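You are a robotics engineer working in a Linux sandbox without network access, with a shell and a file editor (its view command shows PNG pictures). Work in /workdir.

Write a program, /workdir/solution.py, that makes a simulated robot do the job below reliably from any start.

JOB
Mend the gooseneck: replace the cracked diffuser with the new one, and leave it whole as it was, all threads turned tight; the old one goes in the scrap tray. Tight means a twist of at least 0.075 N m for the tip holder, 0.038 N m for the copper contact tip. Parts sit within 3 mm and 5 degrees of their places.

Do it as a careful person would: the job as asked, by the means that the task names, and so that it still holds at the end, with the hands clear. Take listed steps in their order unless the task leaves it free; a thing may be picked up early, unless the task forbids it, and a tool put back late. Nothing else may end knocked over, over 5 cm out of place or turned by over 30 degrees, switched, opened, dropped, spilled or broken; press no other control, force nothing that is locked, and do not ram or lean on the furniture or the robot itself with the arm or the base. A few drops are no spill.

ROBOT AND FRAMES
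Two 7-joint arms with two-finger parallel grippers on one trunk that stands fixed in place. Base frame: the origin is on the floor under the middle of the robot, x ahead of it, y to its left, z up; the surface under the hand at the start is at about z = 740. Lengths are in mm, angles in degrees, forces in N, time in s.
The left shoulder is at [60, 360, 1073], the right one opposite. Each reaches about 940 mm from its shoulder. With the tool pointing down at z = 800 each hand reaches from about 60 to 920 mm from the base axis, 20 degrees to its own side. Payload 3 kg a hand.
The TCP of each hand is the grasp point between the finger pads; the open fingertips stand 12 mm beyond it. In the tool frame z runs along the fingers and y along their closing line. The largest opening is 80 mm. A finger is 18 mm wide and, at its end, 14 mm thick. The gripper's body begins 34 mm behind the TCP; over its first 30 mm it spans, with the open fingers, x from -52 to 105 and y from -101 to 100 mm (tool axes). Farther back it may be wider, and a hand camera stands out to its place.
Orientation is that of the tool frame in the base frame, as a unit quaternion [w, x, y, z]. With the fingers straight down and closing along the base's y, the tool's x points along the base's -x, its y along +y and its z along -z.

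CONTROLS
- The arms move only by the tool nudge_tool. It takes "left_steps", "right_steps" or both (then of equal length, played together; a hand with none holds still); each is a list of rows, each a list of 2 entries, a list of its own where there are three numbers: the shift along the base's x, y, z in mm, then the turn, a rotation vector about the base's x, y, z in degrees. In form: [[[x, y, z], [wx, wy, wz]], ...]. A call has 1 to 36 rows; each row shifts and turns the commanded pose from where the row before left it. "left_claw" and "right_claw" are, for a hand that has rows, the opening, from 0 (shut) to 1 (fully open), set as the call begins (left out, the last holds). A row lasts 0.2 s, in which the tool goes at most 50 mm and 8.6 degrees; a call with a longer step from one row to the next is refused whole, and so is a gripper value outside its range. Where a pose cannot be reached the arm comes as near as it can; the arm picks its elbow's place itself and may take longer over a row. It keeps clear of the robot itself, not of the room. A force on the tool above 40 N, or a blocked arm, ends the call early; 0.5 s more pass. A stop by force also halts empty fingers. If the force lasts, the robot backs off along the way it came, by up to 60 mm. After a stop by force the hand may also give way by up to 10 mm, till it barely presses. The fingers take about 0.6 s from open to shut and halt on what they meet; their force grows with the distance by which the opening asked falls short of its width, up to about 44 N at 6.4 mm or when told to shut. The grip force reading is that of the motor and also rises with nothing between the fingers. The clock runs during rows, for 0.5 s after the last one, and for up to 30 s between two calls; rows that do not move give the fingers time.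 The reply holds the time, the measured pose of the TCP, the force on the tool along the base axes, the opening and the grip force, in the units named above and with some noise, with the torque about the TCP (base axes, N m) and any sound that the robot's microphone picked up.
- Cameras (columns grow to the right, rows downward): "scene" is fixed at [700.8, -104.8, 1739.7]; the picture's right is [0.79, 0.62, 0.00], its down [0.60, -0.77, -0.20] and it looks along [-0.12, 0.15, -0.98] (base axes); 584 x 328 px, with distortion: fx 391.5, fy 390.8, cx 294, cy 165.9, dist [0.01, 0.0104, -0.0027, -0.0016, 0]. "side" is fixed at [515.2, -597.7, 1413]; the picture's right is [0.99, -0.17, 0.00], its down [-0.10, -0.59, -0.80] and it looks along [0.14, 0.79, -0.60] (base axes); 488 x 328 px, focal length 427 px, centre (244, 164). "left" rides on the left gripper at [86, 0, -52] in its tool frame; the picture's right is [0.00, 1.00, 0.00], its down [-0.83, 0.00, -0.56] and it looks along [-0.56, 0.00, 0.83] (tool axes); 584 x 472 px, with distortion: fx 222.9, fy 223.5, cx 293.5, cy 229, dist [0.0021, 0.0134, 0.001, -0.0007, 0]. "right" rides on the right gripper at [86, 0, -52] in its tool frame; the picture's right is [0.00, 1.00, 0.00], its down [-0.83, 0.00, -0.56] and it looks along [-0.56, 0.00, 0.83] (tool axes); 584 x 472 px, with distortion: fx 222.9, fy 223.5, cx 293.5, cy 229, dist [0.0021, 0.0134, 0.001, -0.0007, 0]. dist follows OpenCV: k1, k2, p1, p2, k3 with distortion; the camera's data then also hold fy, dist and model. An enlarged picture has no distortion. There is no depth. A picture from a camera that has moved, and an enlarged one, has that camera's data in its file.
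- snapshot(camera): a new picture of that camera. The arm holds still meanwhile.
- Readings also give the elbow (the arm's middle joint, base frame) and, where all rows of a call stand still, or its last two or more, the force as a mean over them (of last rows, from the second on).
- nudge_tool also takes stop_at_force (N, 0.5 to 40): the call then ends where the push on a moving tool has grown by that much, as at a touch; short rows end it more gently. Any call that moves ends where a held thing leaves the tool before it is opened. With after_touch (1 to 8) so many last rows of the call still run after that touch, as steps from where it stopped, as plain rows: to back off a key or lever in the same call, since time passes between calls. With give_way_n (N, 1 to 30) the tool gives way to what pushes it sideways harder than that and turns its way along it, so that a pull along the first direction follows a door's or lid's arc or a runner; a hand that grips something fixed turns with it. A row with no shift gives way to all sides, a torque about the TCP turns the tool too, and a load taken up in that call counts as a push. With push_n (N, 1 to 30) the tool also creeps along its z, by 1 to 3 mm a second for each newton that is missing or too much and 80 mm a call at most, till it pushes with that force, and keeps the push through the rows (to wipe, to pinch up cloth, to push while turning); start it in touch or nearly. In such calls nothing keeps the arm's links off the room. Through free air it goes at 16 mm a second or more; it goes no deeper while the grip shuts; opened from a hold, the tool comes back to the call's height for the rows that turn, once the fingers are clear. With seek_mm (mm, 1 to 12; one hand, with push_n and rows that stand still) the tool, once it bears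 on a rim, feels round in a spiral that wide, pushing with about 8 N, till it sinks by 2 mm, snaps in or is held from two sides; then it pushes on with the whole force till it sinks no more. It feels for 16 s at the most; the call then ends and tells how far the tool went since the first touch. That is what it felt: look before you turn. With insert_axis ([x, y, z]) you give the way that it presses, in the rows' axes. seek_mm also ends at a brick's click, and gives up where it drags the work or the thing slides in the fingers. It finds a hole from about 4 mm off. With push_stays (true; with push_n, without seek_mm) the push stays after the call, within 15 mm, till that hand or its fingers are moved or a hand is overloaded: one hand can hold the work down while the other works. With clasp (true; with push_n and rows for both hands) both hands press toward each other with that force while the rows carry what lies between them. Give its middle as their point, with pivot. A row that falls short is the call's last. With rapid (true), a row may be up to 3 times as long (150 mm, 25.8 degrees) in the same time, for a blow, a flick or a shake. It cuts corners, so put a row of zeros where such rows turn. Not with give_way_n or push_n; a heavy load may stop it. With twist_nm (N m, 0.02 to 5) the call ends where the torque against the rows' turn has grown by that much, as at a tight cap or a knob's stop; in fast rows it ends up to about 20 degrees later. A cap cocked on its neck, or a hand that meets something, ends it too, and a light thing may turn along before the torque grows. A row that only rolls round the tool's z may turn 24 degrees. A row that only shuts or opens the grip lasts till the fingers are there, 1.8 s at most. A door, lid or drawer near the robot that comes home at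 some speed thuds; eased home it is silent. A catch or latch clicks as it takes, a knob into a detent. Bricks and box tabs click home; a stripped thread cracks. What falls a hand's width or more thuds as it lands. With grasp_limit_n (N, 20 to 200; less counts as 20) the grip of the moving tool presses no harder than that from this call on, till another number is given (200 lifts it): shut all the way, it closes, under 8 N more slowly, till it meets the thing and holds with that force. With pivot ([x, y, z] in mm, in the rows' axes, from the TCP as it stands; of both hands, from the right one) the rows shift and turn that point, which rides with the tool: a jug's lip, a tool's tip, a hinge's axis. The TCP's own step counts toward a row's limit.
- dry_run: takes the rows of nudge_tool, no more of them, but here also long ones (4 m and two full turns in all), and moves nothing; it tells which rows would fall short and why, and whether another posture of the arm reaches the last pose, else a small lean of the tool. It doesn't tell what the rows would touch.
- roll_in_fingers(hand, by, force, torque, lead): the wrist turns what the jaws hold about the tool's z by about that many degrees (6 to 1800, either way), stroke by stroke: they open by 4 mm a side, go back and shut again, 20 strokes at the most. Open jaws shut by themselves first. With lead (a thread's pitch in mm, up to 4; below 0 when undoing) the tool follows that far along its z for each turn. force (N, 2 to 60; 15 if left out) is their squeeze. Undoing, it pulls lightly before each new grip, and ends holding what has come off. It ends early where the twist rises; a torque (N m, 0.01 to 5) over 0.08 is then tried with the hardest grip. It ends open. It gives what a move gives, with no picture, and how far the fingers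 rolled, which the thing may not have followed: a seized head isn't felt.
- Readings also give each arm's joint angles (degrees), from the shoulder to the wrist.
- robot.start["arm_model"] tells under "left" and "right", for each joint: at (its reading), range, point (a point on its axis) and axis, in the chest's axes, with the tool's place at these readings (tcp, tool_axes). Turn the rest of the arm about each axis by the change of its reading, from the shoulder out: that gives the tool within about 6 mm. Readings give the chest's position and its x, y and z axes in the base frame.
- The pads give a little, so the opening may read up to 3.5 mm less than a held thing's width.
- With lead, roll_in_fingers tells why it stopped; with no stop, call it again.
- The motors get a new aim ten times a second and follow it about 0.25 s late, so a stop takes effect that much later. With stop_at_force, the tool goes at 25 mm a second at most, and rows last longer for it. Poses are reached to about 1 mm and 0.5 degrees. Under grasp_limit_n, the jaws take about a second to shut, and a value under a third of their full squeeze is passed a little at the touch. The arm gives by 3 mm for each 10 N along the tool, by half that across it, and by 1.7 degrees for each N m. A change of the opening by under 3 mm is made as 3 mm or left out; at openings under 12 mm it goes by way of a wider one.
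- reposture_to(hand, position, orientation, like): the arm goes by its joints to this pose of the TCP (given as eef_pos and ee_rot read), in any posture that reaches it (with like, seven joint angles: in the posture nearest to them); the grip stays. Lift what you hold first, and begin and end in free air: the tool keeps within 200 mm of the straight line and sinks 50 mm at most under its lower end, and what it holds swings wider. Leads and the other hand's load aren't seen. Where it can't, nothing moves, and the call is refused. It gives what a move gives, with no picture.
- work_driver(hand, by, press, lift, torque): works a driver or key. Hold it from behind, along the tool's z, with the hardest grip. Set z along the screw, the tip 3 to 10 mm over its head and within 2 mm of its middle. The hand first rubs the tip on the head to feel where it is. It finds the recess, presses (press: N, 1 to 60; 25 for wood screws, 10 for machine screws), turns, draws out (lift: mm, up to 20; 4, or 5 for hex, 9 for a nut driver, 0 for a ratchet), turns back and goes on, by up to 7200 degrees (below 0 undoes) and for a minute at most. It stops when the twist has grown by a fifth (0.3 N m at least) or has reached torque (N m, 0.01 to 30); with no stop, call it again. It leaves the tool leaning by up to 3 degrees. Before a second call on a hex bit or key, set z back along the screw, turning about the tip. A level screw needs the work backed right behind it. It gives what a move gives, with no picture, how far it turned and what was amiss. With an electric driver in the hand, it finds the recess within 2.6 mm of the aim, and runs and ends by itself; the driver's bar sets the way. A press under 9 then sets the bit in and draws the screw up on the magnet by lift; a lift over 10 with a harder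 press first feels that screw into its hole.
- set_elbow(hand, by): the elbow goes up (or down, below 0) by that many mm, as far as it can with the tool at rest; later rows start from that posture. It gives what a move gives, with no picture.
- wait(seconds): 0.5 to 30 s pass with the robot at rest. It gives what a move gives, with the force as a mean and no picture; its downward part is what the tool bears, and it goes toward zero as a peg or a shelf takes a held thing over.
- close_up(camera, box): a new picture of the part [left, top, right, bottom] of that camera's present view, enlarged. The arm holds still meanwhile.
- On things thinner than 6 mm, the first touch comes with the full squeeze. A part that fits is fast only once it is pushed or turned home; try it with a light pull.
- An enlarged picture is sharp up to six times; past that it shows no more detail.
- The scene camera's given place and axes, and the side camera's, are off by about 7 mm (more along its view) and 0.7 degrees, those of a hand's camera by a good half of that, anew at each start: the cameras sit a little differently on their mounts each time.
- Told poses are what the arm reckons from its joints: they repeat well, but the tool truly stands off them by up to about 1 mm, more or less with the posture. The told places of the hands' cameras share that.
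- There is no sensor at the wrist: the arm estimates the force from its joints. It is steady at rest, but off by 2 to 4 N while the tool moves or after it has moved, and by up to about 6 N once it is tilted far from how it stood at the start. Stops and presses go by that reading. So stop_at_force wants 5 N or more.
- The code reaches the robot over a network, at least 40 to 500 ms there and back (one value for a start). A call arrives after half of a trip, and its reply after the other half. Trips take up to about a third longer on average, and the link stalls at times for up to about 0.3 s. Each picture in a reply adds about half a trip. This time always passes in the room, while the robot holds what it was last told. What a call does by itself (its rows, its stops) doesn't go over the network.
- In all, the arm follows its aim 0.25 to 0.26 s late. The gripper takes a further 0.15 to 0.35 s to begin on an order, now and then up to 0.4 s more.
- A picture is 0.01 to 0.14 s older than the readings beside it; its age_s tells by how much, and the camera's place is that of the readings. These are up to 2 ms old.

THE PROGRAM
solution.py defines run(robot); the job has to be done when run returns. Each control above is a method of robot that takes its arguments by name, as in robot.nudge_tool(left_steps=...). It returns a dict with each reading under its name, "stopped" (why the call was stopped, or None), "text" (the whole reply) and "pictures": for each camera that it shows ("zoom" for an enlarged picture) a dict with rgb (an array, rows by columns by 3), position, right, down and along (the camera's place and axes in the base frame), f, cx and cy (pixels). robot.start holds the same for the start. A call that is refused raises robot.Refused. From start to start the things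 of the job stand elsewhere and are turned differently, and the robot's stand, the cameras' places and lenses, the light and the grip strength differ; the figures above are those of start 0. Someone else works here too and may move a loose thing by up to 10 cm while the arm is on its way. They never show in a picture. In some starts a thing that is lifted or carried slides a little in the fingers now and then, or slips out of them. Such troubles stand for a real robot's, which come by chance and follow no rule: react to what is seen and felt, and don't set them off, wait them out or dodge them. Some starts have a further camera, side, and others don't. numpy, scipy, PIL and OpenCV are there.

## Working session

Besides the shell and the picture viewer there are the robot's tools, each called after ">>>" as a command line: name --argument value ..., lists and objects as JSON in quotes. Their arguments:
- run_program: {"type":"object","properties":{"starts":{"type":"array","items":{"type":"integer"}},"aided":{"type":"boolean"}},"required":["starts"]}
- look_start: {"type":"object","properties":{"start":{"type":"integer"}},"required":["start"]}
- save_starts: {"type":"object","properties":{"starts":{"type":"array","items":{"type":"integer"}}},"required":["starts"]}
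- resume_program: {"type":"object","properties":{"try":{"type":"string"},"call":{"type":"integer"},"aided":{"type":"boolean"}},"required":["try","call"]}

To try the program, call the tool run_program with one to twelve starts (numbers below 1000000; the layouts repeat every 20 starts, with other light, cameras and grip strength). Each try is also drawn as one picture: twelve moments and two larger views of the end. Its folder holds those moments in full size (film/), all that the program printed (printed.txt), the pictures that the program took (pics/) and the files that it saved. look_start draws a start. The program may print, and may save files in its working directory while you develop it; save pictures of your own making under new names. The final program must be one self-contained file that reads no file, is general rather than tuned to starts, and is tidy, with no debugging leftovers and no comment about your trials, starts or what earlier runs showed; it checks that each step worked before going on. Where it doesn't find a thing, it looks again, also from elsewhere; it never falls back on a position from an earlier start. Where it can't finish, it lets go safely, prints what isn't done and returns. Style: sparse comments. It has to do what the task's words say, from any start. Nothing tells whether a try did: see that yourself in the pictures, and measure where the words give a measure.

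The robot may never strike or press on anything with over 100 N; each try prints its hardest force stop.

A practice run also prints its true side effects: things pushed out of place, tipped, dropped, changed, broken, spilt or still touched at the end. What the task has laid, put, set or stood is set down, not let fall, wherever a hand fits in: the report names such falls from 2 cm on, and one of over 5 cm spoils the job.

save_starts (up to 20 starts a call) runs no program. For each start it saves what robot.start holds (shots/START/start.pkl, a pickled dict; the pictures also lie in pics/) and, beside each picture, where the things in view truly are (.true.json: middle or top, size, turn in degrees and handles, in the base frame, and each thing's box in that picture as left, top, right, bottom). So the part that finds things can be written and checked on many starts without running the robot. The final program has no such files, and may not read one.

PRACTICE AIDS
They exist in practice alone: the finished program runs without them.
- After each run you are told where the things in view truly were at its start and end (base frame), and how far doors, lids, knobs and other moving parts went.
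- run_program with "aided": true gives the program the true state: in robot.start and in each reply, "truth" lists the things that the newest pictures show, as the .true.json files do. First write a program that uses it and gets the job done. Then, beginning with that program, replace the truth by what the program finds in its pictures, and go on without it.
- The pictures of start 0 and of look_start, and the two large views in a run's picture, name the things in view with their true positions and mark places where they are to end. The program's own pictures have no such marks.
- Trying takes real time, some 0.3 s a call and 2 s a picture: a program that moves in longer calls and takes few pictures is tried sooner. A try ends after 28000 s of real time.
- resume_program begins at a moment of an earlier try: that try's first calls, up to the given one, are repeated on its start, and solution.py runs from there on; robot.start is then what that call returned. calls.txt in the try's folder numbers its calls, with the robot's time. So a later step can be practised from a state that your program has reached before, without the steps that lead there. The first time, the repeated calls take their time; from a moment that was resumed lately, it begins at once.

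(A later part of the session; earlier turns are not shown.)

```bash
cd /workdir && wc -l src/*.py && cat src/a_geom.py src/b_sight.py
```

```text
   64 src/a_geom.py
  216 src/b_sight.py
   65 src/c_plan.py
   75 src/d_bench.py
  141 src/e_hand.py
  589 src/f_job.py
 1150 total
"""Replaces the cracked diffuser of the torch gooseneck. Lengths are in mm, angles in degrees."""
from itertools import product

import cv2
import numpy as np
from scipy import ndimage
from scipy.optimize import least_squares
from scipy.spatial.transform import Rotation

UP = np.array([0.0, 0.0, 1.0])
LEVEL = np.eye(3)[:2]
TABLE_Z = 740.0


class Trouble(Exception):
    pass


class Lost(Trouble):
    pass


def unit(v):
    return v / np.linalg.norm(v, axis=-1, keepdims=True)


def turn(rotvec):
    return Rotation.from_rotvec(rotvec, degrees=True).as_matrix()


def heading(angle):
    a = np.radians(angle)
    return np.stack([np.cos(a), np.sin(a), np.zeros_like(a)], -1)


def bearing(v):
    return float(np.degrees(np.arctan2(v[1], v[0])))


def wrap(angle, period=360.0):
    return (angle + period / 2) % period - period / 2


def at_height(point, z):
    return np.array([point[0], point[1], z], float)


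def apart(a, b):
    return np.linalg.norm((a - b)[..., :2], axis=-1)


def across(axis):
    first = unit(np.cross(axis, [1.0, 0, 0] if abs(axis[0]) < 0.7 else [0, 1.0, 0]))
    return first, np.cross(axis, first)


def attitude(yaw, pitch=0.0):
    """Tool axes with the fingers down; a positive pitch lowers the camera's side."""
    return turn(UP * yaw) @ turn([0.0, -pitch, 0.0]) @ np.diag([-1.0, 1.0, -1.0])


def righting_pitch(axis):
    """The pitch that stands a held part upright, from its axis in the tool frame."""
    return float(np.degrees(np.arctan2(-axis[0], -axis[2])))


TONES = np.array([[1 / 3, 2, 0], [1 / 3, -2, 2], [1 / 3, 0, -2]], np.float32)


def tones_of(rgb):
    """Brightness, red over green and green over blue, all as logarithms."""
    return np.log(rgb.astype(np.float32) + 16) @ TONES


class View:
    """An undistorted picture with its camera; mount corrects the camera's told place."""

    def __init__(self, picture, mount=None):
        self.rgb, self.f = picture["rgb"], picture["f"]
        self.centre = np.array([picture["cx"], picture["cy"]])
        if picture.get("dist") is not None:
            lens = np.array([[self.f, 0, picture["cx"]], [0, self.f, picture["cy"]], [0, 0, 1]])
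            told = lens.copy()
            told[1, 1] = picture.get("fy", self.f)
            maps = cv2.initUndistortRectifyMap(told, np.array(picture["dist"]), None, lens,
                                               self.rgb.shape[1::-1], cv2.CV_32FC1)
            self.rgb = cv2.remap(self.rgb, *maps, cv2.INTER_LINEAR, borderMode=cv2.BORDER_REPLICATE)
        self.size = np.array(self.rgb.shape[1::-1])
        self.told = np.array(picture["position"], float), np.column_stack([picture[k] for k in ("right", "down", "along")])
        self.remount(np.zeros(6) if mount is None else mount)
        self.tones = tones_of(self.rgb)

    def remount(self, mount):
        pos, axes = self.told
        self.eye, self.axes = pos + axes @ mount[:3], axes @ turn(mount[3:])
        return self

    def depth(self, points):
        return (points - self.eye) @ self.axes[:, 2]

    def project(self, points):
        local = (points - self.eye) @ self.axes
        return local[..., :2] / np.maximum(local[..., 2:], 1) * self.f + self.centre

    def shows(self, pixels, margin=0):
        return np.all((pixels >= margin) & (pixels <= self.size - 1 - margin), -1)

    def ray(self, pixels):
        flat = (np.asarray(pixels, float) - self.centre) / self.f
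        return np.concatenate([flat, np.ones_like(flat[..., :1])], -1) @ self.axes.T

    def on_level(self, pixels, z):
        ray = self.ray(pixels)
        return self.eye + ray * (z - self.eye[2]) / np.minimum(ray[..., 2:], -1e-3)


def sample(image, pixels):
    flat = pixels.reshape(-1, pixels.shape[-2], 2).astype(np.float32)
    values = cv2.remap(image, flat, None, cv2.INTER_LINEAR, borderMode=cv2.BORDER_REPLICATE)
    return values.reshape(pixels.shape[:-1] + image.shape[2:])


class Shape:
    """A turned part: its outline and the rings that show as edges, each as (radius, height)."""

    def __init__(self, outline, rings, bore=0.0, facets=(0, 0)):
        self.outline, self.rings, self.bore, self.facets = np.array(outline, float), rings, bore, facets
        self.radius, self.length = self.outline.max(0)

    def radius_at(self, height):
        return np.interp(height, self.outline[:, 1], self.outline[:, 0], left=0, right=0)

    def contour(self, foot, axis, eye, step=1.0):
        """The visible edge points and their tangents."""
        frame = np.array([*across(axis), axis])
        eye = frame @ (eye - foot)
        points, tangents = [], []
        for radius, height in self.rings:
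            angles = np.linspace(0, 360, max(12, int(2 * np.pi * radius / step)), endpoint=False)
            points.append(radius * heading(angles) + height * UP)
            tangents.append(heading(angles + 90))
        for (r0, h0), (r1, h1) in zip(self.outline, self.outline[1:]):
            if h1 - h0 < 1.5 or self.facets[0] < (h0 + h1) / 2 < self.facets[1]:
                continue
            slope = (r1 - r0) / (h1 - h0)
            graze = (r0 + slope * (eye[2] - h0)) / max(np.hypot(*eye[:2]), 1e-6)
            heights = np.arange(h0 + step / 2, h1, step)[:, None]
            for side in (-1, 1) if abs(graze) < 1 else ():
                out = heading(bearing(eye) + side * np.degrees(np.arccos(graze)))
                points.append((r0 + slope * (heights - h0)) * out + heights * UP)
                tangents.append(np.tile(unit(slope * out + UP), (len(heights), 1)))
        points, tangents = np.vstack(points), np.vstack(tangents)
        path = points[:, None] + unit(eye - points)[:, None] * np.geomspace(0.3, 90, 28)[:, None]
        spread = np.hypot(path[..., 0], path[..., 1])
        seen = ~np.any((spread < self.radius_at(path[..., 2]) - 0.06) & (spread > self.bore + 0.06), 1)
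        return foot + points[seen] @ frame, tangents[seen] @ frame


def image_normals(view, points, tangents):
    pixels = view.project(points)
    along = unit(view.project(points + 0.05 * tangents) - pixels)
    return pixels, along[:, ::-1] * [1, -1]


class EdgeMaps:
    """Edge strength by direction at half size, to slide contours over a picture."""
    BINS = 12

    def __init__(self, view):
        self.view = view
        tones = cv2.GaussianBlur(cv2.resize(view.tones, None, fx=0.5, fy=0.5, interpolation=cv2.INTER_AREA), (0, 0), 0.9)
        dx, dy = (cv2.Sobel(tones, -1, a, 1 - a, scale=0.125) for a in (1, 0))
        angles = np.pi * np.arange(self.BINS) / self.BINS
        slopes = np.array([np.linalg.norm(dx * np.float32(np.cos(a)) + dy * np.float32(np.sin(a)), axis=2) for a in angles])
        pure = np.maximum(slopes - 1.5 * np.roll(slopes, self.BINS // 2, 0), 0)
        self.maps = [cv2.GaussianBlur(m / (m + 0.03), (0, 0), 1.0) for m in pure]

    def slide(self, pixels, normals, reach):
        """The best score and the shift in pixels, within reach, that gives it."""
        half = int(min(reach, self.view.size.max() * 0.6) / 2) + 1
        total = np.zeros((2 * half + 1,) * 2, np.float32)
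        bins = np.round(np.arctan2(normals[:, 1], normals[:, 0]) / np.pi * self.BINS).astype(int) % self.BINS
        for (x, y), k in zip(np.round((pixels - 0.5) / 2).astype(int) - half, bins):
            part = self.maps[k][max(y, 0):max(y + 2 * half + 1, 0), max(x, 0):max(x + 2 * half + 1, 0)]
            total[max(-y, 0):max(-y, 0) + part.shape[0], max(-x, 0):max(-x, 0) + part.shape[1]] += part
        _, best, _, at = cv2.minMaxLoc(total)
        return best / len(pixels), 2.0 * (np.array(at) - half)


def edges_along(image, pixels, normals, reach):
    """The clarity of the edges within reach along each normal, in half pixels, and their exact distances."""
    steps = np.arange(-reach - 1.5, reach + 1.6, 0.5)
    lines = pixels[:, None] + normals[:, None] * steps[:, None]
    sideways = normals[:, None, ::-1] * [1.5, -1.5]
    profile = sum(sample(image, lines + k * sideways) for k in (-1, 0, 1)) / 3
    profile = profile / (profile.mean(1, keepdims=True) + 16) @ TONES
    strength = np.linalg.norm(profile[:, 4:] - profile[:, :-4], axis=2) / 2
    before, here, after = strength[:, :-2], strength[:, 1:-1], strength[:, 2:]
    clarity = np.where((here > before) & (here >= after), here ** 2 / (here ** 2 + 0.022 ** 2), 0)
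    fine = 0.25 * (after - before) / np.maximum(2 * here - before - after, 1e-6)
    return clarity, steps[3:-3] + np.clip(fine, -0.25, 0.25)


def consensus(slopes, clarity, gaps, amounts, reach, count=1200):
    """The change of pose, out of many drawn from a few edges each, that puts most of the contour on edges."""
    odds = (clarity ** 3 * np.exp(-2 * (gaps / reach) ** 2)).ravel() + 1e-9
    drawn = np.random.default_rng(0).choice(odds.size, (count, len(amounts) + 1), p=odds / odds.sum())
    rows = slopes[drawn // gaps.shape[1]]
    wanted = np.einsum("hkd,hk->hd", rows, gaps.ravel()[drawn]) - amounts
    changes = np.linalg.solve(rows.transpose(0, 2, 1) @ rows + np.eye(len(amounts)), wanted[..., None])[..., 0]
    changes[0] = 0
    table = np.pad(ndimage.grey_dilation(clarity, structure=-0.03 * np.arange(-6.0, 7)[None] ** 2), ((0, 0), (1, 1)))
    cells = np.clip(np.round((changes @ slopes.T + reach) * 2).astype(int) + 1, 0, table.shape[1] - 1)
    scores = table[np.arange(len(table)), cells].mean(1) - 0.005 * ((amounts + changes) ** 2).sum(1)
    return changes[np.argmax(scores)]


def refine(view, shape, foot, axis, freedoms, hidden=None, reaches=(16, 9, 4)):
    """Fits a shape's contour to the picture.

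    Each freedom is a shift in mm and a turn in degrees about the middle, as large as is likely.
    Returns the foot, the axis and the share of the contour that lies on an edge.
    """
    image = cv2.GaussianBlur(view.rgb.astype(np.float32), (0, 0), 0.9)
    shifts, turns = np.array(freedoms, float).transpose(1, 0, 2)
    start, start_axis = foot + axis * shape.length / 2, axis
    middle, amounts, share = start, np.zeros(len(shifts)), 0.0
    for reach in reaches:
        points, tangents = shape.contour(foot, axis, view.eye, max(0.4, 4 * view.depth(start) / view.f))
        keep = view.shows(view.project(points), 4) & (True if hidden is None else ~hidden(points))
        if keep.sum() < max(12, 0.3 * len(keep)):
            return foot, axis, 0.0
        points = points[keep]
        pixels, normals = image_normals(view, points, tangents[keep])
        clarity, gaps = edges_along(image, pixels, normals, reach)
        motions = shifts[:, None] + np.cross(np.radians(turns)[:, None], points - middle)
        slopes = ((view.project(points + 0.01 * motions) - pixels) * normals).sum(-1).T / 0.01
        change = consensus(slopes, clarity, gaps, amounts, reach)
        for _ in range(6):
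            votes = clarity * np.exp(-0.5 * ((gaps - (slopes @ change)[:, None]) / 1.5) ** 2)
            best = np.arange(len(votes)), votes.argmax(1)
            weighted = slopes.T * votes[best] * 0.3
            change = np.linalg.solve(weighted @ slopes + np.eye(len(amounts)), weighted @ gaps[best] - amounts)
        amounts += change
        middle, axis = start + amounts @ shifts, turn(amounts @ turns) @ start_axis
        foot, share = middle - axis * shape.length / 2, float(votes[best].mean())
    return foot, axis, share


def locate(view, shape, guesses, reach, freedoms, hidden=None, level=True, tries=3):
    """Slides each guessed foot and axis by up to reach mm, on its level or across the view, and refines the best."""
    edges, found = EdgeMaps(view), []
    for foot, axis in guesses:
        middle = foot + axis * shape.length / 2
        scale = view.f / view.depth(middle)
        points, tangents = shape.contour(foot, axis, view.eye, max(0.7, 7 / scale))
        keep = slice(None) if hidden is None else ~hidden(points)
        score, shift = edges.slide(*image_normals(view, points[keep], tangents[keep]), reach * scale)
        pixel = view.project(middle) + shift
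        moved = view.on_level(pixel, middle[2]) if level else view.eye + view.ray(pixel) * view.depth(middle)
        found.append((score, foot + moved - middle, axis))
    found.sort(key=lambda entry: -entry[0])
    fits = [refine(view, shape, foot, axis, freedoms, hidden) for _, foot, axis in found[:tries]]
    return max(fits, key=lambda fit: fit[2])


def slides(directions, size):
    return [(size * np.asarray(d, float), np.zeros(3)) for d in directions]


def swings(directions, size):
    return [(np.zeros(3), size * np.asarray(d, float)) for d in directions]


DIFFUSER = Shape([(8.9, 0), (9.38, 0.5), (9.38, 22.98), (8.9, 23.5)], [(9.38, 0.5), (9.38, 22.98), (6.31, 23.5), (6.31, 0)], 6.31)
HOLDER = Shape([(8.85, 0), (8.95, 2.5), (7.5, 2.51), (7.5, 18), (5.03, 18.01), (4.9, 33), (2.75, 41)],
               [(8.85, 0.3), (8.95, 2.5), (5, 18.05), (2.77, 41), (0.66, 41.05)], facets=(2.5, 18))
NOZZLE = Shape([(12.88, 0), (12.82, 62), (10.42, 84)], [(12.8, 0.1), (11.34, 76), (10.43, 84), (7.85, 84)], 7.85)
TIP_FACE = Shape([(2.77, -0.1), (2.77, 0)], [(2.77, 0), (0.66, 0.05)])
NOZZLE_MOUTH = Shape([(2.77, -0.1), (2.77, 0)], [(10.43, 0.5), (7.85, 0.5), (2.77, 0), (0.66, 0.05)])
```

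```bash
cd /workdir && cat src/c_plan.py src/d_bench.py src/e_hand.py
```

```text
CELL = 3.0
GRID = np.stack(np.meshgrid(np.arange(270, 1110, CELL), np.arange(-900, 780, CELL), [0.0], indexing="ij"), -1)[:, :, 0]


class Plan:
    """A hand camera's picture laid flat on a level, without the part that the fingers hide."""

    def __init__(self, view, level):
        self.points = GRID + level * UP
        pixels = view.project(self.points)
        self.seen = view.shows(pixels, 2) & (pixels[..., 1] < view.centre[1] + 0.25 * view.f)
        rgb = sample(view.rgb, pixels)
        rgb[~self.seen] = np.median(rgb[self.seen], 0)
        self.tones = tones_of(rgb)
        self.table = np.median(self.tones[self.seen], 0)
        self.red = self.seen & ((self.tones - self.table) @ [0, 1, -1] > 1.0)

    def spots(self, part, leaflet, count):
        """The places that most look like a compact thing of the part's colour."""
        signal = cv2.GaussianBlur(self.tones @ np.float32([1, 0, 0] if part.pale else [0, 0.6, 1]), (0, 0), 1.2)
        half = int((0.65 * part.shape.length + 15) / CELL)
        spread = []
        for dx, dy, _ in np.round(half * heading(np.arange(0, 180, 15))).astype(int).tolist():
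            line = cv2.line(np.zeros((2 * half + 1,) * 2, np.uint8), (half - dx, half - dy), (half + dx, half + dy), 1)
            spread.append(cv2.morphologyEx(signal, cv2.MORPH_OPEN, line))
        usable = ndimage.binary_erosion(self.seen & ~self.red, iterations=2)
        blobs = cv2.GaussianBlur((signal - np.max(spread, 0)) * usable, (0, 0), part.shape.radius / 6)
        if leaflet:
            depth, side = np.moveaxis(leaflet.local(self.points)[..., :2] + [leaflet.DEPTH / 2, 0], -1, 0)
            blobs[(depth > -3) & (np.abs(side) < leaflet.WIDTH / 2 + 10 + 0.7 * depth)] *= 0.2
        peaks = (blobs == ndimage.maximum_filter(blobs, 15)) & (blobs > 0.04)
        return self.points[peaks][np.argsort(-blobs[peaks])[:count]]

    def plain(self, spot, radius):
        near = apart(self.points, spot) < radius
        detail = cv2.GaussianBlur(self.tones, (0, 0), 1.0) - cv2.GaussianBlur(self.tones, (0, 0), 3.0)
        return self.seen[near].mean() > 0.6 and np.abs(detail[near & ndimage.binary_erosion(self.seen, iterations=6)]).max() < 0.16

    def tray(self):
        labels, count = ndimage.label(ndimage.binary_closing(self.red, iterations=3))
        areas = np.bincount(labels.ravel(), minlength=count + 2)[1:] * CELL ** 2
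        if areas.max() < 8000:
            return None
        (x, y), (a, b), angle = cv2.minAreaRect(self.points[labels == areas.argmax() + 1][:, :2].astype(np.float32))
        return Tray(np.array([x, y]), angle if a > b else angle + 90)


def find_leaflet(plans):
    """The leaflet's foot is a long straight step from the table up to white."""
    best = 0.0, None
    for yaw in np.arange(-50.0, 51):
        forward, side = heading(yaw), heading(yaw + 90)
        feet = np.array([820.0, 0, 0]) + np.arange(-240, 270, CELL)[:, None, None] * forward + np.arange(-600, 600, 6.0)[:, None] * side
        cells = [((feet + k * forward - GRID[0, 0]) / CELL)[..., 1::-1] for k in (-7, 5)]
        steps, weights = 0.02, 0.1
        for plan in plans:
            (near, near_seen), (far, far_seen) = (np.moveaxis(sample(np.dstack([plan.tones[..., 0], plan.seen]), c), -1, 0) for c in cells)
            seen = near_seen * far_seen > 0.99
            steps, weights = steps + seen * np.clip(far - near, 0, 0.6), weights + seen
        scores = ndimage.uniform_filter1d(steps / weights, int(Leaflet.WIDTH / 6), axis=1, mode="constant")
        if scores.max() > best[0]:
            best = scores.max(), Leaflet(feet.reshape(-1, 3)[scores.argmax()] + forward * Leaflet.DEPTH / 2, yaw)
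    return best[1] if best[0] > 0.28 else None


def block(x, y, z, spacing=9.0):
    spans = [np.linspace(a, b, int(np.ceil((b - a) / spacing)) + 1) for a, b in (x, y, z)]
    return np.stack(np.meshgrid(*spans), -1).reshape(-1, 3)


# Palm, motor housing, side box, camera bracket, camera and wrist, in the tool frame.
HAND_BODY = np.vstack([
    block((-21, 21), (-102, 102), (-60, -34), 15), block((-26, 26), (-104, 104), (-125, -70), 28),
    block((-52, -28), (-16, 16), (-82, -45), 16), block((30, 80), (-6, 6), (-95, -68), 17),
    block((76, 108), (-16, 16), (-80, -62), 18), block((90, 95), (-16, 16), (-49, -49), 16),
    np.vstack([46 * heading(np.arange(0.0, 360, 24)) - z * UP for z in range(108, 260, 25)])])


def hand_points(opening):
    half = opening / 2
    finger = np.vstack([block((-9, 9), (half, half + 14), (-4, 12), 7), block((-10, 10), (half + 4, half + 26), (-34, -18), 11)])
    return np.vstack([HAND_BODY, finger, finger * [1, -1, 1]])


class Prism:
    """An upright obstacle with a rounded rectangle for its footprint."""

    def __init__(self, centre, half, top, yaw=0.0, radius=0.0):
        self.centre, self.half, self.top, self.radius = at_height(centre, 0), np.array(half), top, radius
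        self.yaw, self.frame = yaw, turn(UP * yaw)

    def local(self, points):
        return (points - self.centre) @ self.frame

    def distance(self, points):
        gap = np.abs(self.local(points)[..., :2]) - self.half
        side = np.linalg.norm(np.maximum(gap, 0), axis=-1) + np.minimum(gap.max(-1), 0) - self.radius
        above = points[..., 2] - self.top
        return np.hypot(np.maximum(side, 0), np.maximum(above, 0)) + np.minimum(np.maximum(side, above), 0)


class Leaflet(Prism):
    """A board that leans back, away from the robot."""
    WIDTH, DEPTH, HEIGHT = 420.0, 193.0, 265.0

    def __init__(self, centre, yaw):
        super().__init__(centre, (self.DEPTH / 2, self.WIDTH / 2 + 8), TABLE_Z + self.HEIGHT, yaw)

    def distance(self, points):
        normal = unit(np.array([-self.HEIGHT, 0.0, self.DEPTH]))
        face = (self.local(points) - [-self.DEPTH / 2, 0, TABLE_Z]) @ normal
        return np.maximum(face, super().distance(points))


class Tray(Prism):
    HEIGHT, BOTTOM, WALL = 30.0, 4.0, 8.0

    def __init__(self, centre, yaw):
        super().__init__(centre, (70, 50), TABLE_Z + self.HEIGHT, yaw)

    def room(self, points):
        """How far the points lie inside the walls."""
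        return (self.half - self.WALL - np.abs(self.local(points)[..., :2])).min(-1)

    def distance(self, points):
        return np.maximum(self.room(points), super().distance(points))


def stand_prisms(post, floor):
    """Base plate, bolts, clamp, gooseneck and the bare post."""
    bolts = [Prism(post + [x, y, 0], (0, 0), floor + 14, radius=7) for x in (-33, 33) for y in (-12, 112)]
    return bolts + [Prism(post + [0, 50, 0], (45, 75), floor + 8), Prism(post + [0, 50, 0], (22, 27), floor + 78),
                    Prism(post + [0, 15, 0], (0, 15), floor + 92, radius=10), Prism(post, (0, 0), floor + 100, radius=13),
                    Prism(post, (0, 0), floor + 146, radius=6)]


def clearance(obstacles, points):
    return min(obstacle.distance(points).min() for obstacle in obstacles)


STILL = [[0, 0, 0], [0, 0, 0]]


class Hand:
    """An arm with its gripper and camera."""

    def __init__(self, robot, side):
        self.robot, self.side = robot, side
        self.sign = 1 if side == "right" else -1
        self.shoulder = np.array(robot.start["chest position"]) + robot.start["arm_model"][side]["point"][0]
        self.holding = None
        self.note(robot.start)
        self.optics = robot.start["pictures"][side]
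        pos, axes = View(self.optics).told
        self.lens, self.lens_axes = self.local(pos), self.axes.T @ axes
        self.mount = np.zeros(6)
        self.table_tones = None
        self.post = None

    def note(self, reply):
        """Takes in the readings; the joints tell how far round the wrist is wound."""
        w, x, y, z = reply[f"{self.side}_ee_rot"]
        self.pos, self.axes = np.array(reply[f"{self.side}_eef_pos"]), Rotation.from_quat([x, y, z, w]).as_matrix()
        self.width, self.text = reply[f"{self.side}_grip_width"], reply["text"]
        joints = reply[f"{self.side}_joint angles"]
        rough = self.sign * (joints[0] + joints[2] - joints[6])
        self.yaw = rough + wrap(bearing(self.axes[:, 1]) - 90 - rough)
        self.pitch = float(np.degrees(np.arctan2(self.axes[:, 2] @ heading(self.yaw), -self.axes[2, 2])))

    def local(self, points):
        return (points - self.pos) @ self.axes

    def world(self, points):
        return self.pos + points @ self.axes.T

    def azimuth(self, point):
        return bearing(point - self.shoulder)

    def reaches(self, pos, yaw=None, pitch=0.0):
        along = attitude(yaw or 0.0, pitch)[:, 2]
        back = self.shoulder - (pos - 207 * along)
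        rise = back @ along
        if not 300 < np.hypot(np.linalg.norm(back - rise * along) - 88, rise) < 709:
            return False
        return yaw is None or -100 <= self.sign * (yaw - self.azimuth(pos)) <= 190

    def within_reach(self, pos, yaw=None, pitch=0.0):
        """The point, drawn in toward the shoulder or pushed out from it as far as need be."""
        outward = heading(self.azimuth(pos))
        for shift in sorted(range(-500, 300, 5), key=abs):
            if self.reaches(pos + shift * outward, yaw, pitch):
                return pos + shift * outward
        return pos

    def rows(self, poses, step, swing=8.0):
        """Rows that lead from here through poses of (position, yaw, pitch)."""
        rows, (pos, yaw, pitch), axes = [], (self.pos, self.yaw, self.pitch), self.axes
        for to, to_yaw, to_pitch in poses:
            count = int(1 + max(np.linalg.norm(to - pos) / step, np.hypot(to_yaw - yaw, to_pitch - pitch) / swing))
            shares = np.linspace(0, 1, count + 1)
            if count > 2 and 20 < step <= 50:
                shares = np.r_[0, 0.35 / count, shares[1:-1], 1 - 0.35 / count, 1]
            askew = Rotation.from_matrix(axes @ attitude(yaw, pitch).T).as_rotvec(degrees=True)
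            for share, part in zip(shares[1:], np.diff(shares)):
                then = turn(askew * (1 - share)) @ attitude(yaw + share * (to_yaw - yaw), pitch + share * (to_pitch - pitch))
                twist = Rotation.from_matrix(then @ axes.T).as_rotvec(degrees=True)
                rows.append([((to - pos) * part).round(3).tolist(), twist.round(3).tolist()])
                axes = then
            pos, yaw, pitch = to, to_yaw, to_pitch
        return rows

    def can_follow(self, poses):
        try:
            reply = self.robot.dry_run(**{f"{self.side}_steps": self.rows(poses, 120, 30)})
        except self.robot.Refused:
            return False
        return "would fall short" not in reply["text"]

    def play(self, rows, opening=None, touch=None):
        """Returns whether the tool met the force given as touch."""
        options = {} if touch is None else {"stop_at_force": touch}
        if opening is not None:
            options[f"{self.side}_claw"] = min(1.0, opening / 80)
        for first in range(0, len(rows), 36):
            reply = self.robot.nudge_tool(**{f"{self.side}_steps": rows[first:first + 36]}, **options)
            self.note(reply)
            if self.holding and (self.width < 4 or "left the tool" in self.text):
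                part, self.holding = self.holding, None
                part.lose(self.pos)
                raise Trouble(f"the {part.name} slipped out of the fingers")
            if "as much as was asked" in self.text:
                return True
            if reply["stopped"] or "out of reach" in self.text:
                raise Trouble(f"the {self.side} arm was stopped or fell short")
        return False

    def move(self, pos, yaw=None, pitch=None, step=45.0, **options):
        pose = np.asarray(pos, float), self.yaw if yaw is None else yaw, self.pitch if pitch is None else pitch
        return self.play(self.rows([pose], step), **options)

    def shift(self, by, step=10.0, **options):
        count = int(1 + np.linalg.norm(by) / step)
        return self.play([[(by / count).round(3).tolist(), [0, 0, 0]]] * count, **options)

    def centre(self, carried, target, within=0.3):
        """Brings a point that rides with the tool over the target."""
        for _ in range(4):
            miss = at_height(target - self.world(carried), 0)
            if np.linalg.norm(miss) < within:
                return
            self.shift(0.85 * miss)

    def grip(self, opening):
        if opening:
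            self.holding = None
        self.play([STILL] * 3, opening=opening)

    def roll(self, **how):
        reply = self.robot.roll_in_fingers(hand=self.side, **how)
        self.note(reply)
        return reply.get("fingers rolled", 0.0), reply["stopped"] or ""

    def pixel(self, point):
        """Where the camera's plain picture shows a point, and how deep the point lies."""
        local = (self.local(point) - self.lens - self.lens_axes @ self.mount[:3]) @ self.lens_axes @ turn(self.mount[3:])
        optics = self.optics
        lens = np.array([[optics["f"], 0, optics["cx"]], [0, optics.get("fy", optics["f"]), optics["cy"]], [0, 0, 1.0]])
        return cv2.projectPoints(local[None], np.zeros(3), np.zeros(3), lens, optics.get("dist"))[0].ravel(), local[2]

    def look(self):
        return View(self.robot.snapshot(camera=self.side)["pictures"][self.side], self.mount)

    def zoom(self, point, radius):
        pixel, depth = self.pixel(point)
        size = np.array(self.optics["rgb"].shape[1::-1])
        box = np.round(size * np.clip(2 * radius * self.optics["f"] / max(depth, 1) / size[1], 0.17, 1))
        corner = np.clip(np.round(pixel - box / 2), 0, size - box)
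        reply = self.robot.close_up(camera=self.side, box=np.r_[corner, corner + box].astype(int).tolist())
        return View(next(iter(reply["pictures"].values())), self.mount)
```

```bash
cd /workdir && sed -n 1,300p src/f_job.py
```

```text
TIP_HEIGHT = 180.5
CRUISE_HEIGHT = 265.0
HOLDER_TORQUE = 0.16
TIP_TORQUE = 0.07
YAWS = range(-240, 241, 10)
LOOSE = slides(LEVEL, 4) + slides([UP], 1.5) + swings(LEVEL, 2) + swings([UP], 6)


class Part:
    """A part and where it is. Its seat on the post, and the entry where it first has to fit, are heights of its foot."""

    def __init__(self, name, shape, width, grip, side_grip, seat, entry, pale=False, slope=0.0):
        self.name, self.shape, self.width, self.grip, self.side_grip = name, shape, width, grip, side_grip
        self.seat, self.entry, self.pale, self.slope = seat, entry, pale, slope
        self.foot, self.axis, self.last_seen, self.held = None, UP, None, None
        self.flats, self.failed_grasps = None, []

    @property
    def middle(self):
        return self.foot + self.axis * self.shape.length / 2

    @property
    def upright(self):
        return self.axis[2] > 0.97

    def place(self, foot, axis):
        self.foot, self.axis = foot, axis
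        self.last_seen = self.middle

    def lose(self, near):
        self.foot, self.flats, self.last_seen = None, None, near

    def lowest(self, rise):
        """The height of the part's lowest point over its foot, given the sine of its axis's rise."""
        radii, heights = self.shape.outline.T
        return np.min(np.multiply.outer(rise, heights) - np.multiply.outer(np.sqrt(np.maximum(1 - rise ** 2, 0)), radii), -1)

    def obstacle(self):
        radius, length = self.shape.radius, self.shape.length
        lean = np.linalg.norm(self.axis[:2])
        top = self.middle[2] + abs(self.axis[2]) * length / 2 + lean * radius
        return Prism(self.middle, (max(0, lean * length / 2 - radius), 0), top, bearing(self.axis), radius)

    def resting(self, foot, axis, stand):
        """For the part at this foot and axis in the tool: the cost, pitch and TCP height of its best put-down."""
        pitches = np.arange(-70.0, 71)
        ups = np.column_stack([-np.sin(np.radians(pitches)), 0 * pitches, -np.cos(np.radians(pitches))])
        rises = np.clip(ups @ axis, -1, 1)
        heights = -(ups @ foot + self.lowest(rises))
        tilts = np.degrees(np.arccos(np.abs(rises) if self.shape is DIFFUSER else rises))
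        costs = np.where(tilts < 12, 2 * tilts, 60 * stand + 2 * np.abs(tilts - 90 - self.slope)) + 0.1 * np.abs(pitches)
        costs += 100 * np.maximum(0, 1.5 - heights - (hand_points(40) @ ups.T).min(0))
        best = np.argmin(costs)
        return costs[best], pitches[best], heights[best]


class Job:
    def __init__(self, robot):
        self.robot = robot
        self.main, self.helper = self.hands = Hand(robot, "right"), Hand(robot, "left")
        self.nozzle = Part("nozzle", NOZZLE, 25.7, grip=58, side_grip=52, seat=97, entry=142)
        self.holder = Part("tip holder", HOLDER, 15, grip=15.5, side_grip=19, seat=139.5, entry=146, slope=7.5)
        self.old = Part("cracked diffuser", DIFFUSER, 18.8, grip=16, side_grip=18, seat=115.5, entry=139)
        self.new = Part("new diffuser", DIFFUSER, 18.8, grip=16, side_grip=18, seat=115.5, entry=139, pale=True)
        self.parts = self.nozzle, self.holder, self.old, self.new
        self.floor = TABLE_Z
        self.post = self.tray = self.leaflet = None
        self.bad_spots = []

    # Moving about

    @property
    def cruise(self):
        return self.floor + CRUISE_HEIGHT

    def other(self, hand):
        return self.hands[hand is self.hands[0]]

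    def rise(self, hand):
        if hand.pos[2] < self.cruise - 5:
            hand.move(hand.within_reach(at_height(hand.pos, self.cruise), hand.yaw, hand.pitch))

    def withdraw(self, hand):
        home = np.array([420.0, -480.0 * hand.sign, self.floor + 390])
        if np.linalg.norm(hand.pos - home) > 20:
            self.rise(hand)
            hand.move(home, 0, 0)

    def travel(self, hand, point, yaw, pitch=0.0, opening=None, height=CRUISE_HEIGHT):
        self.withdraw(self.other(hand))
        self.rise(hand)
        hand.move(hand.within_reach(at_height(point, self.floor + height), yaw, pitch), yaw, pitch, opening=opening)

    def on_post(self, part):
        return part.foot is not None and apart(part.foot, self.post) < 8 and part.foot[2] > self.floor + 80

    def obstacles(self, but):
        parts = [part.obstacle() for part in self.parts if part.foot is not None and part is not but]
        return stand_prisms(self.post, self.floor) + parts + [thing for thing in (self.tray, self.leaflet) if thing]

    def choose(self, hand, part, ways):
        """Of ways given as (cost, TCP, yaw, pitch, opening), the best that is clear and that the arm can follow."""
        obstacles, ranked = self.obstacles(part), []
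        for cost, tcp, yaw, pitch, opening in ways:
            if hand.reaches(tcp, yaw, pitch) and hand.reaches(tcp + 55 * UP, yaw, pitch):
                points = tcp + hand_points(opening) @ attitude(yaw, pitch).T
                room = clearance(obstacles, points)
                if room > 1.5 and points[:, 2].min() > self.floor + 0.5:
                    cost += 40 / room + max(0, 25 - room) + 0.02 * abs(yaw - hand.yaw)
                    ranked.append((cost, tcp, yaw, pitch, opening))
        for _, tcp, yaw, pitch, opening in sorted(ranked, key=lambda way: way[0])[:40]:
            above = hand.within_reach(at_height(tcp, self.cruise), yaw, pitch)
            if pitch == 0 or hand.can_follow([(above, yaw, pitch), (tcp, yaw, pitch)]):
                return tcp, yaw, pitch, opening
        return None

    # Looking

    def survey(self):
        for x in (600, 500, 680):
            for hand in self.hands:
                hand.move([x, -215 * hand.sign, self.floor + 390], 0, 0, opening=80)
            views = [hand.look() for hand in self.hands]
            plans = [Plan(view, self.floor) for view in views]
            self.leaflet = self.leaflet or find_leaflet(plans)
            for hand, view, plan in zip(self.hands, views, plans):
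                hand.table_tones = plan.table
                self.tray = Plan(view, self.floor + Tray.HEIGHT).tray() or self.tray
                if self.post is None:
                    self.post = self.find_post(hand, view)
                if self.new.foot is None:
                    self.scan(hand, view, self.new)
            if self.leaflet and self.tray and self.post is not None and self.new.foot is not None:
                break
        if self.post is None or not self.tray:
            raise Lost("the gooseneck or the scrap tray is not to be seen")
        if not self.main.reaches(at_height(self.post, self.cruise)):
            self.main, self.helper = self.helper, self.main

    def find_post(self, hand, view):
        seat = self.floor + self.nozzle.seat
        for spot in Plan(view, seat + NOZZLE.length / 2).spots(self.nozzle, self.leaflet, 4):
            close, foot = hand.zoom(spot, 75), at_height(spot, seat)
            for reach in (35, 10):
                foot, _, share = locate(close, NOZZLE, [(at_height(foot, seat), UP)], reach, slides(np.eye(3), 5))
            if share > 0.55:
                return at_height(foot, 0)
        return None

    def sight_tip(self, hand, tip):
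        """The contact tip's end in the nozzle's mouth, as the camera places it, with the view."""
        view = hand.zoom(tip, 26)
        ray = unit(tip - view.eye)
        guesses = [(tip + depth * ray, UP) for depth in (-10, -5, 0, 5, 10)]
        mouth, _, share = locate(view, NOZZLE_MOUTH, guesses, 15, slides(np.eye(3), 4), level=False)
        face, _, face_share = refine(view, TIP_FACE, mouth, UP, slides(across(ray), 0.5), reaches=(5, 3))
        if min(share, face_share) < 0.6:
            raise Trouble("the contact tip is not to be seen in the nozzle")
        return view, face

    def calibrate(self, hand):
        """Sights the tip from all round, which gives both its place and the camera's seat on the hand."""
        tip, sights = at_height(self.post, self.floor + TIP_HEIGHT), []
        self.travel(hand, tip, 0, opening=80)
        for height, yaw in ((85, 0), (22, 0), (22, 90), (22, 180), (85, 180)):
            yaw *= hand.sign
            hand.move(hand.within_reach(tip + height * UP, yaw), yaw, 0)
            view, seen = self.sight_tip(hand, tip)
            sights.append((view, (seen - view.eye) @ view.axes))
            if yaw == 0:
                tip = seen
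        if hand is self.main:
            self.gauge_height(hand, tip)

        def misses(unknown):
            point, mount, rows = at_height(unknown, self.floor + TIP_HEIGHT), unknown[2:], []
            for view, seen in sights:
                miss, ray = (point - view.remount(mount).eye) @ view.axes - seen, unit(seen)
                rows.append(miss - 0.6 * ray * (miss @ ray))
            return np.r_[np.concatenate(rows) / 0.1, mount[:3] / 4, mount[3:] / 0.5]

        fit = least_squares(misses, np.r_[tip[:2], np.zeros(6)])
        if np.abs(fit.fun).max() > 8:
            raise Trouble("the views of the tip disagree")
        hand.post, hand.mount = at_height(fit.x, 0), fit.x[2:]
        if hand is self.main:
            self.post = hand.post
            for part in (self.nozzle, self.holder, self.old):
                part.place(at_height(self.post, self.floor + part.seat), UP)

    def gauge_height(self, hand, tip):
        """Touches the nozzle's mouth with the shut fingertips."""
        hand.move(tip + 28 * UP, 0, 0, opening=0)
        if not hand.shift(-28 * UP, 2, touch=6):
            raise Trouble("the nozzle is not where it was seen")
        self.floor = hand.pos[2] - 12.5 - TIP_HEIGHT
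        hand.shift(20 * UP)

    def recognise(self, hand, view, part, foot, axis, share):
        """Takes a fit for the part's place if it is good and of the right colour."""
        if share < 0.6:
            return False
        outline = view.project(part.shape.contour(foot, axis, view.eye)[0])
        inside = cv2.fillConvexPoly(np.zeros(view.size[::-1], np.uint8), cv2.convexHull(outline.astype(np.int32)), 1)
        tint = (np.median(view.tones[inside > 0], 0) - hand.table_tones) @ [0, 0.6, 1]
        if part.shape is DIFFUSER and (tint < 0.25) != part.pale:
            return False
        if part.shape is DIFFUSER and axis[2] < -0.3:
            foot, axis = foot + axis * DIFFUSER.length, -axis
        part.place(foot, axis)
        return True

    def examine(self, hand, part, spot, leaning=False):
        """Looks closely for the part, standing or lying, about a spot."""
        shape = part.shape
        view = hand.zoom(spot, 32 + shape.length / 2)
        base = self.floor + Tray.BOTTOM * (self.tray is not None and self.tray.room(spot) > 0)
        rises = np.radians([-part.slope] + leaning * [-25, -12, 12, 25, 45])
        axes = [UP] + [heading(float(a)) * np.cos(rise) + UP * np.sin(rise)
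                       for rise in rises for a in range(0, 180 if shape is DIFFUSER and rise == 0 else 360, 12)]
        guesses = []
        for axis in axes:
            middle = view.on_level(view.project(spot), base - part.lowest(axis[2]) + axis[2] * shape.length / 2)
            guesses.append((middle - axis * shape.length / 2, axis))
        return self.recognise(hand, view, part, *locate(view, shape, guesses, 25, LOOSE, tries=5))

    def examine_post(self, hand, part):
        seat, travel = at_height(hand.post, self.floor + part.seat), part.entry - part.seat + 3
        view = hand.zoom(seat + UP * (part.shape.length + travel) / 2, (part.shape.length + travel) / 2 + 10)
        guesses = [(seat + height * UP, UP) for height in np.arange(0, travel, 2)]
        freedoms = slides(LEVEL, 0.6) + slides([UP], 2) + swings(LEVEL, 1)
        return self.recognise(hand, view, part, *locate(view, part.shape, guesses, 1.5, freedoms))

    def scan(self, hand, view, part, leaning=False):
        """Examines the likeliest spots of a wide view."""
        level = self.floor + part.shape.radius
        spots = list(Plan(view, level).spots(part, self.leaflet, 8))
        if part is not self.new and part.last_seen is not None:
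            spots.sort(key=lambda spot: apart(spot, part.last_seen))
        if self.tray and view.shows(view.project(at_height(self.tray.centre, level)), 30):
            spots += [at_height(self.tray.centre + k * self.tray.frame[:, 0], level) for k in (0, -40, 40)]
        return any(self.examine(hand, part, spot, leaning) for spot in spots)

    def overlook(self, point, prefer, twist=0, height=CRUISE_HEIGHT):
        """Brings a hand's camera over a point and returns that hand."""
        hand = min((prefer, self.other(prefer)), key=lambda hand: max(800, apart(point, hand.shoulder)))
        yaw = hand.azimuth(point) + twist * hand.sign
        self.travel(hand, point - 20 * heading(yaw), yaw, opening=80, height=height)
        return hand

    def find(self, part, prefer):
        """Brings the part's place up to date, searching the bench if it has gone."""
        if self.on_post(part):
            return
        if part.foot is not None and self.examine(self.overlook(part.middle, prefer), part, part.middle):
            return
        near = self.post if part.last_seen is None else part.last_seen
        part.lose(near)
        self.robot.wait(seconds=2)
        if apart(near, self.post) < 40:
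            self.travel(self.main, self.post, 0, opening=80)
            if self.examine_post(self.main, part):
                return
        sweep = [(self.post + [dx, dy, 0], 0) for dy in (-50, -380, 300) for dx in (-20, -220)]
        for leaning in (False, True):
            for point, twist in [(near, 0), (near, 100)] + sweep + [(near, 180), (near, -80)]:
                hand = self.overlook(point, prefer, twist, 360)
                if self.scan(hand, hand.look(), part, leaning):
                    self.examine(self.overlook(part.middle, prefer, twist), part, part.middle, leaning)
                    return
        raise Lost(f"the {part.name} is nowhere to be seen")

    def inspect(self, hand, part):
        """Measures how the part sits in the fingers."""
        shape, (foot, axis) = part.shape, part.held
        middle = foot + axis * shape.length / 2
        view = hand.zoom(hand.world(middle), shape.length / 2 + 14)
        ray = unit(hand.world(middle) - view.eye)

        def behind_pads(points):
            x, y, z = (hand.local(points) - [hand.lens[0], 0, hand.lens[2]]).T
            return (np.abs(np.degrees(np.arctan2(-x, z)) - 57) < 8) & (np.abs(y) > hand.width / 2 - 2.2)

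        x, y, z = hand.axes.T
        freedoms = slides([x, z], 2) + slides([y], 0.7) + swings([y], 3) + swings([x, z], 0.7)
        for tilts, reach in (((0, -3, 3), 6), (range(-42, 43, 6), 14)):
            swung = [turn([0, tilt, 0]) for tilt in tilts]
            guesses = [(hand.world(swing @ foot) + depth * ray, hand.axes @ swing @ axis)
                       for swing in swung for depth in np.arange(-reach, reach + 1, 2)]
            seen, seen_axis, share = locate(view, shape, guesses, reach + 2, freedoms, behind_pads, level=False)
            if share > 0.62:
                part.held = hand.local(seen), seen_axis @ hand.axes
                return True
        return False

    # Taking up and putting down

    def grasps(self, hand, part, stand):
```

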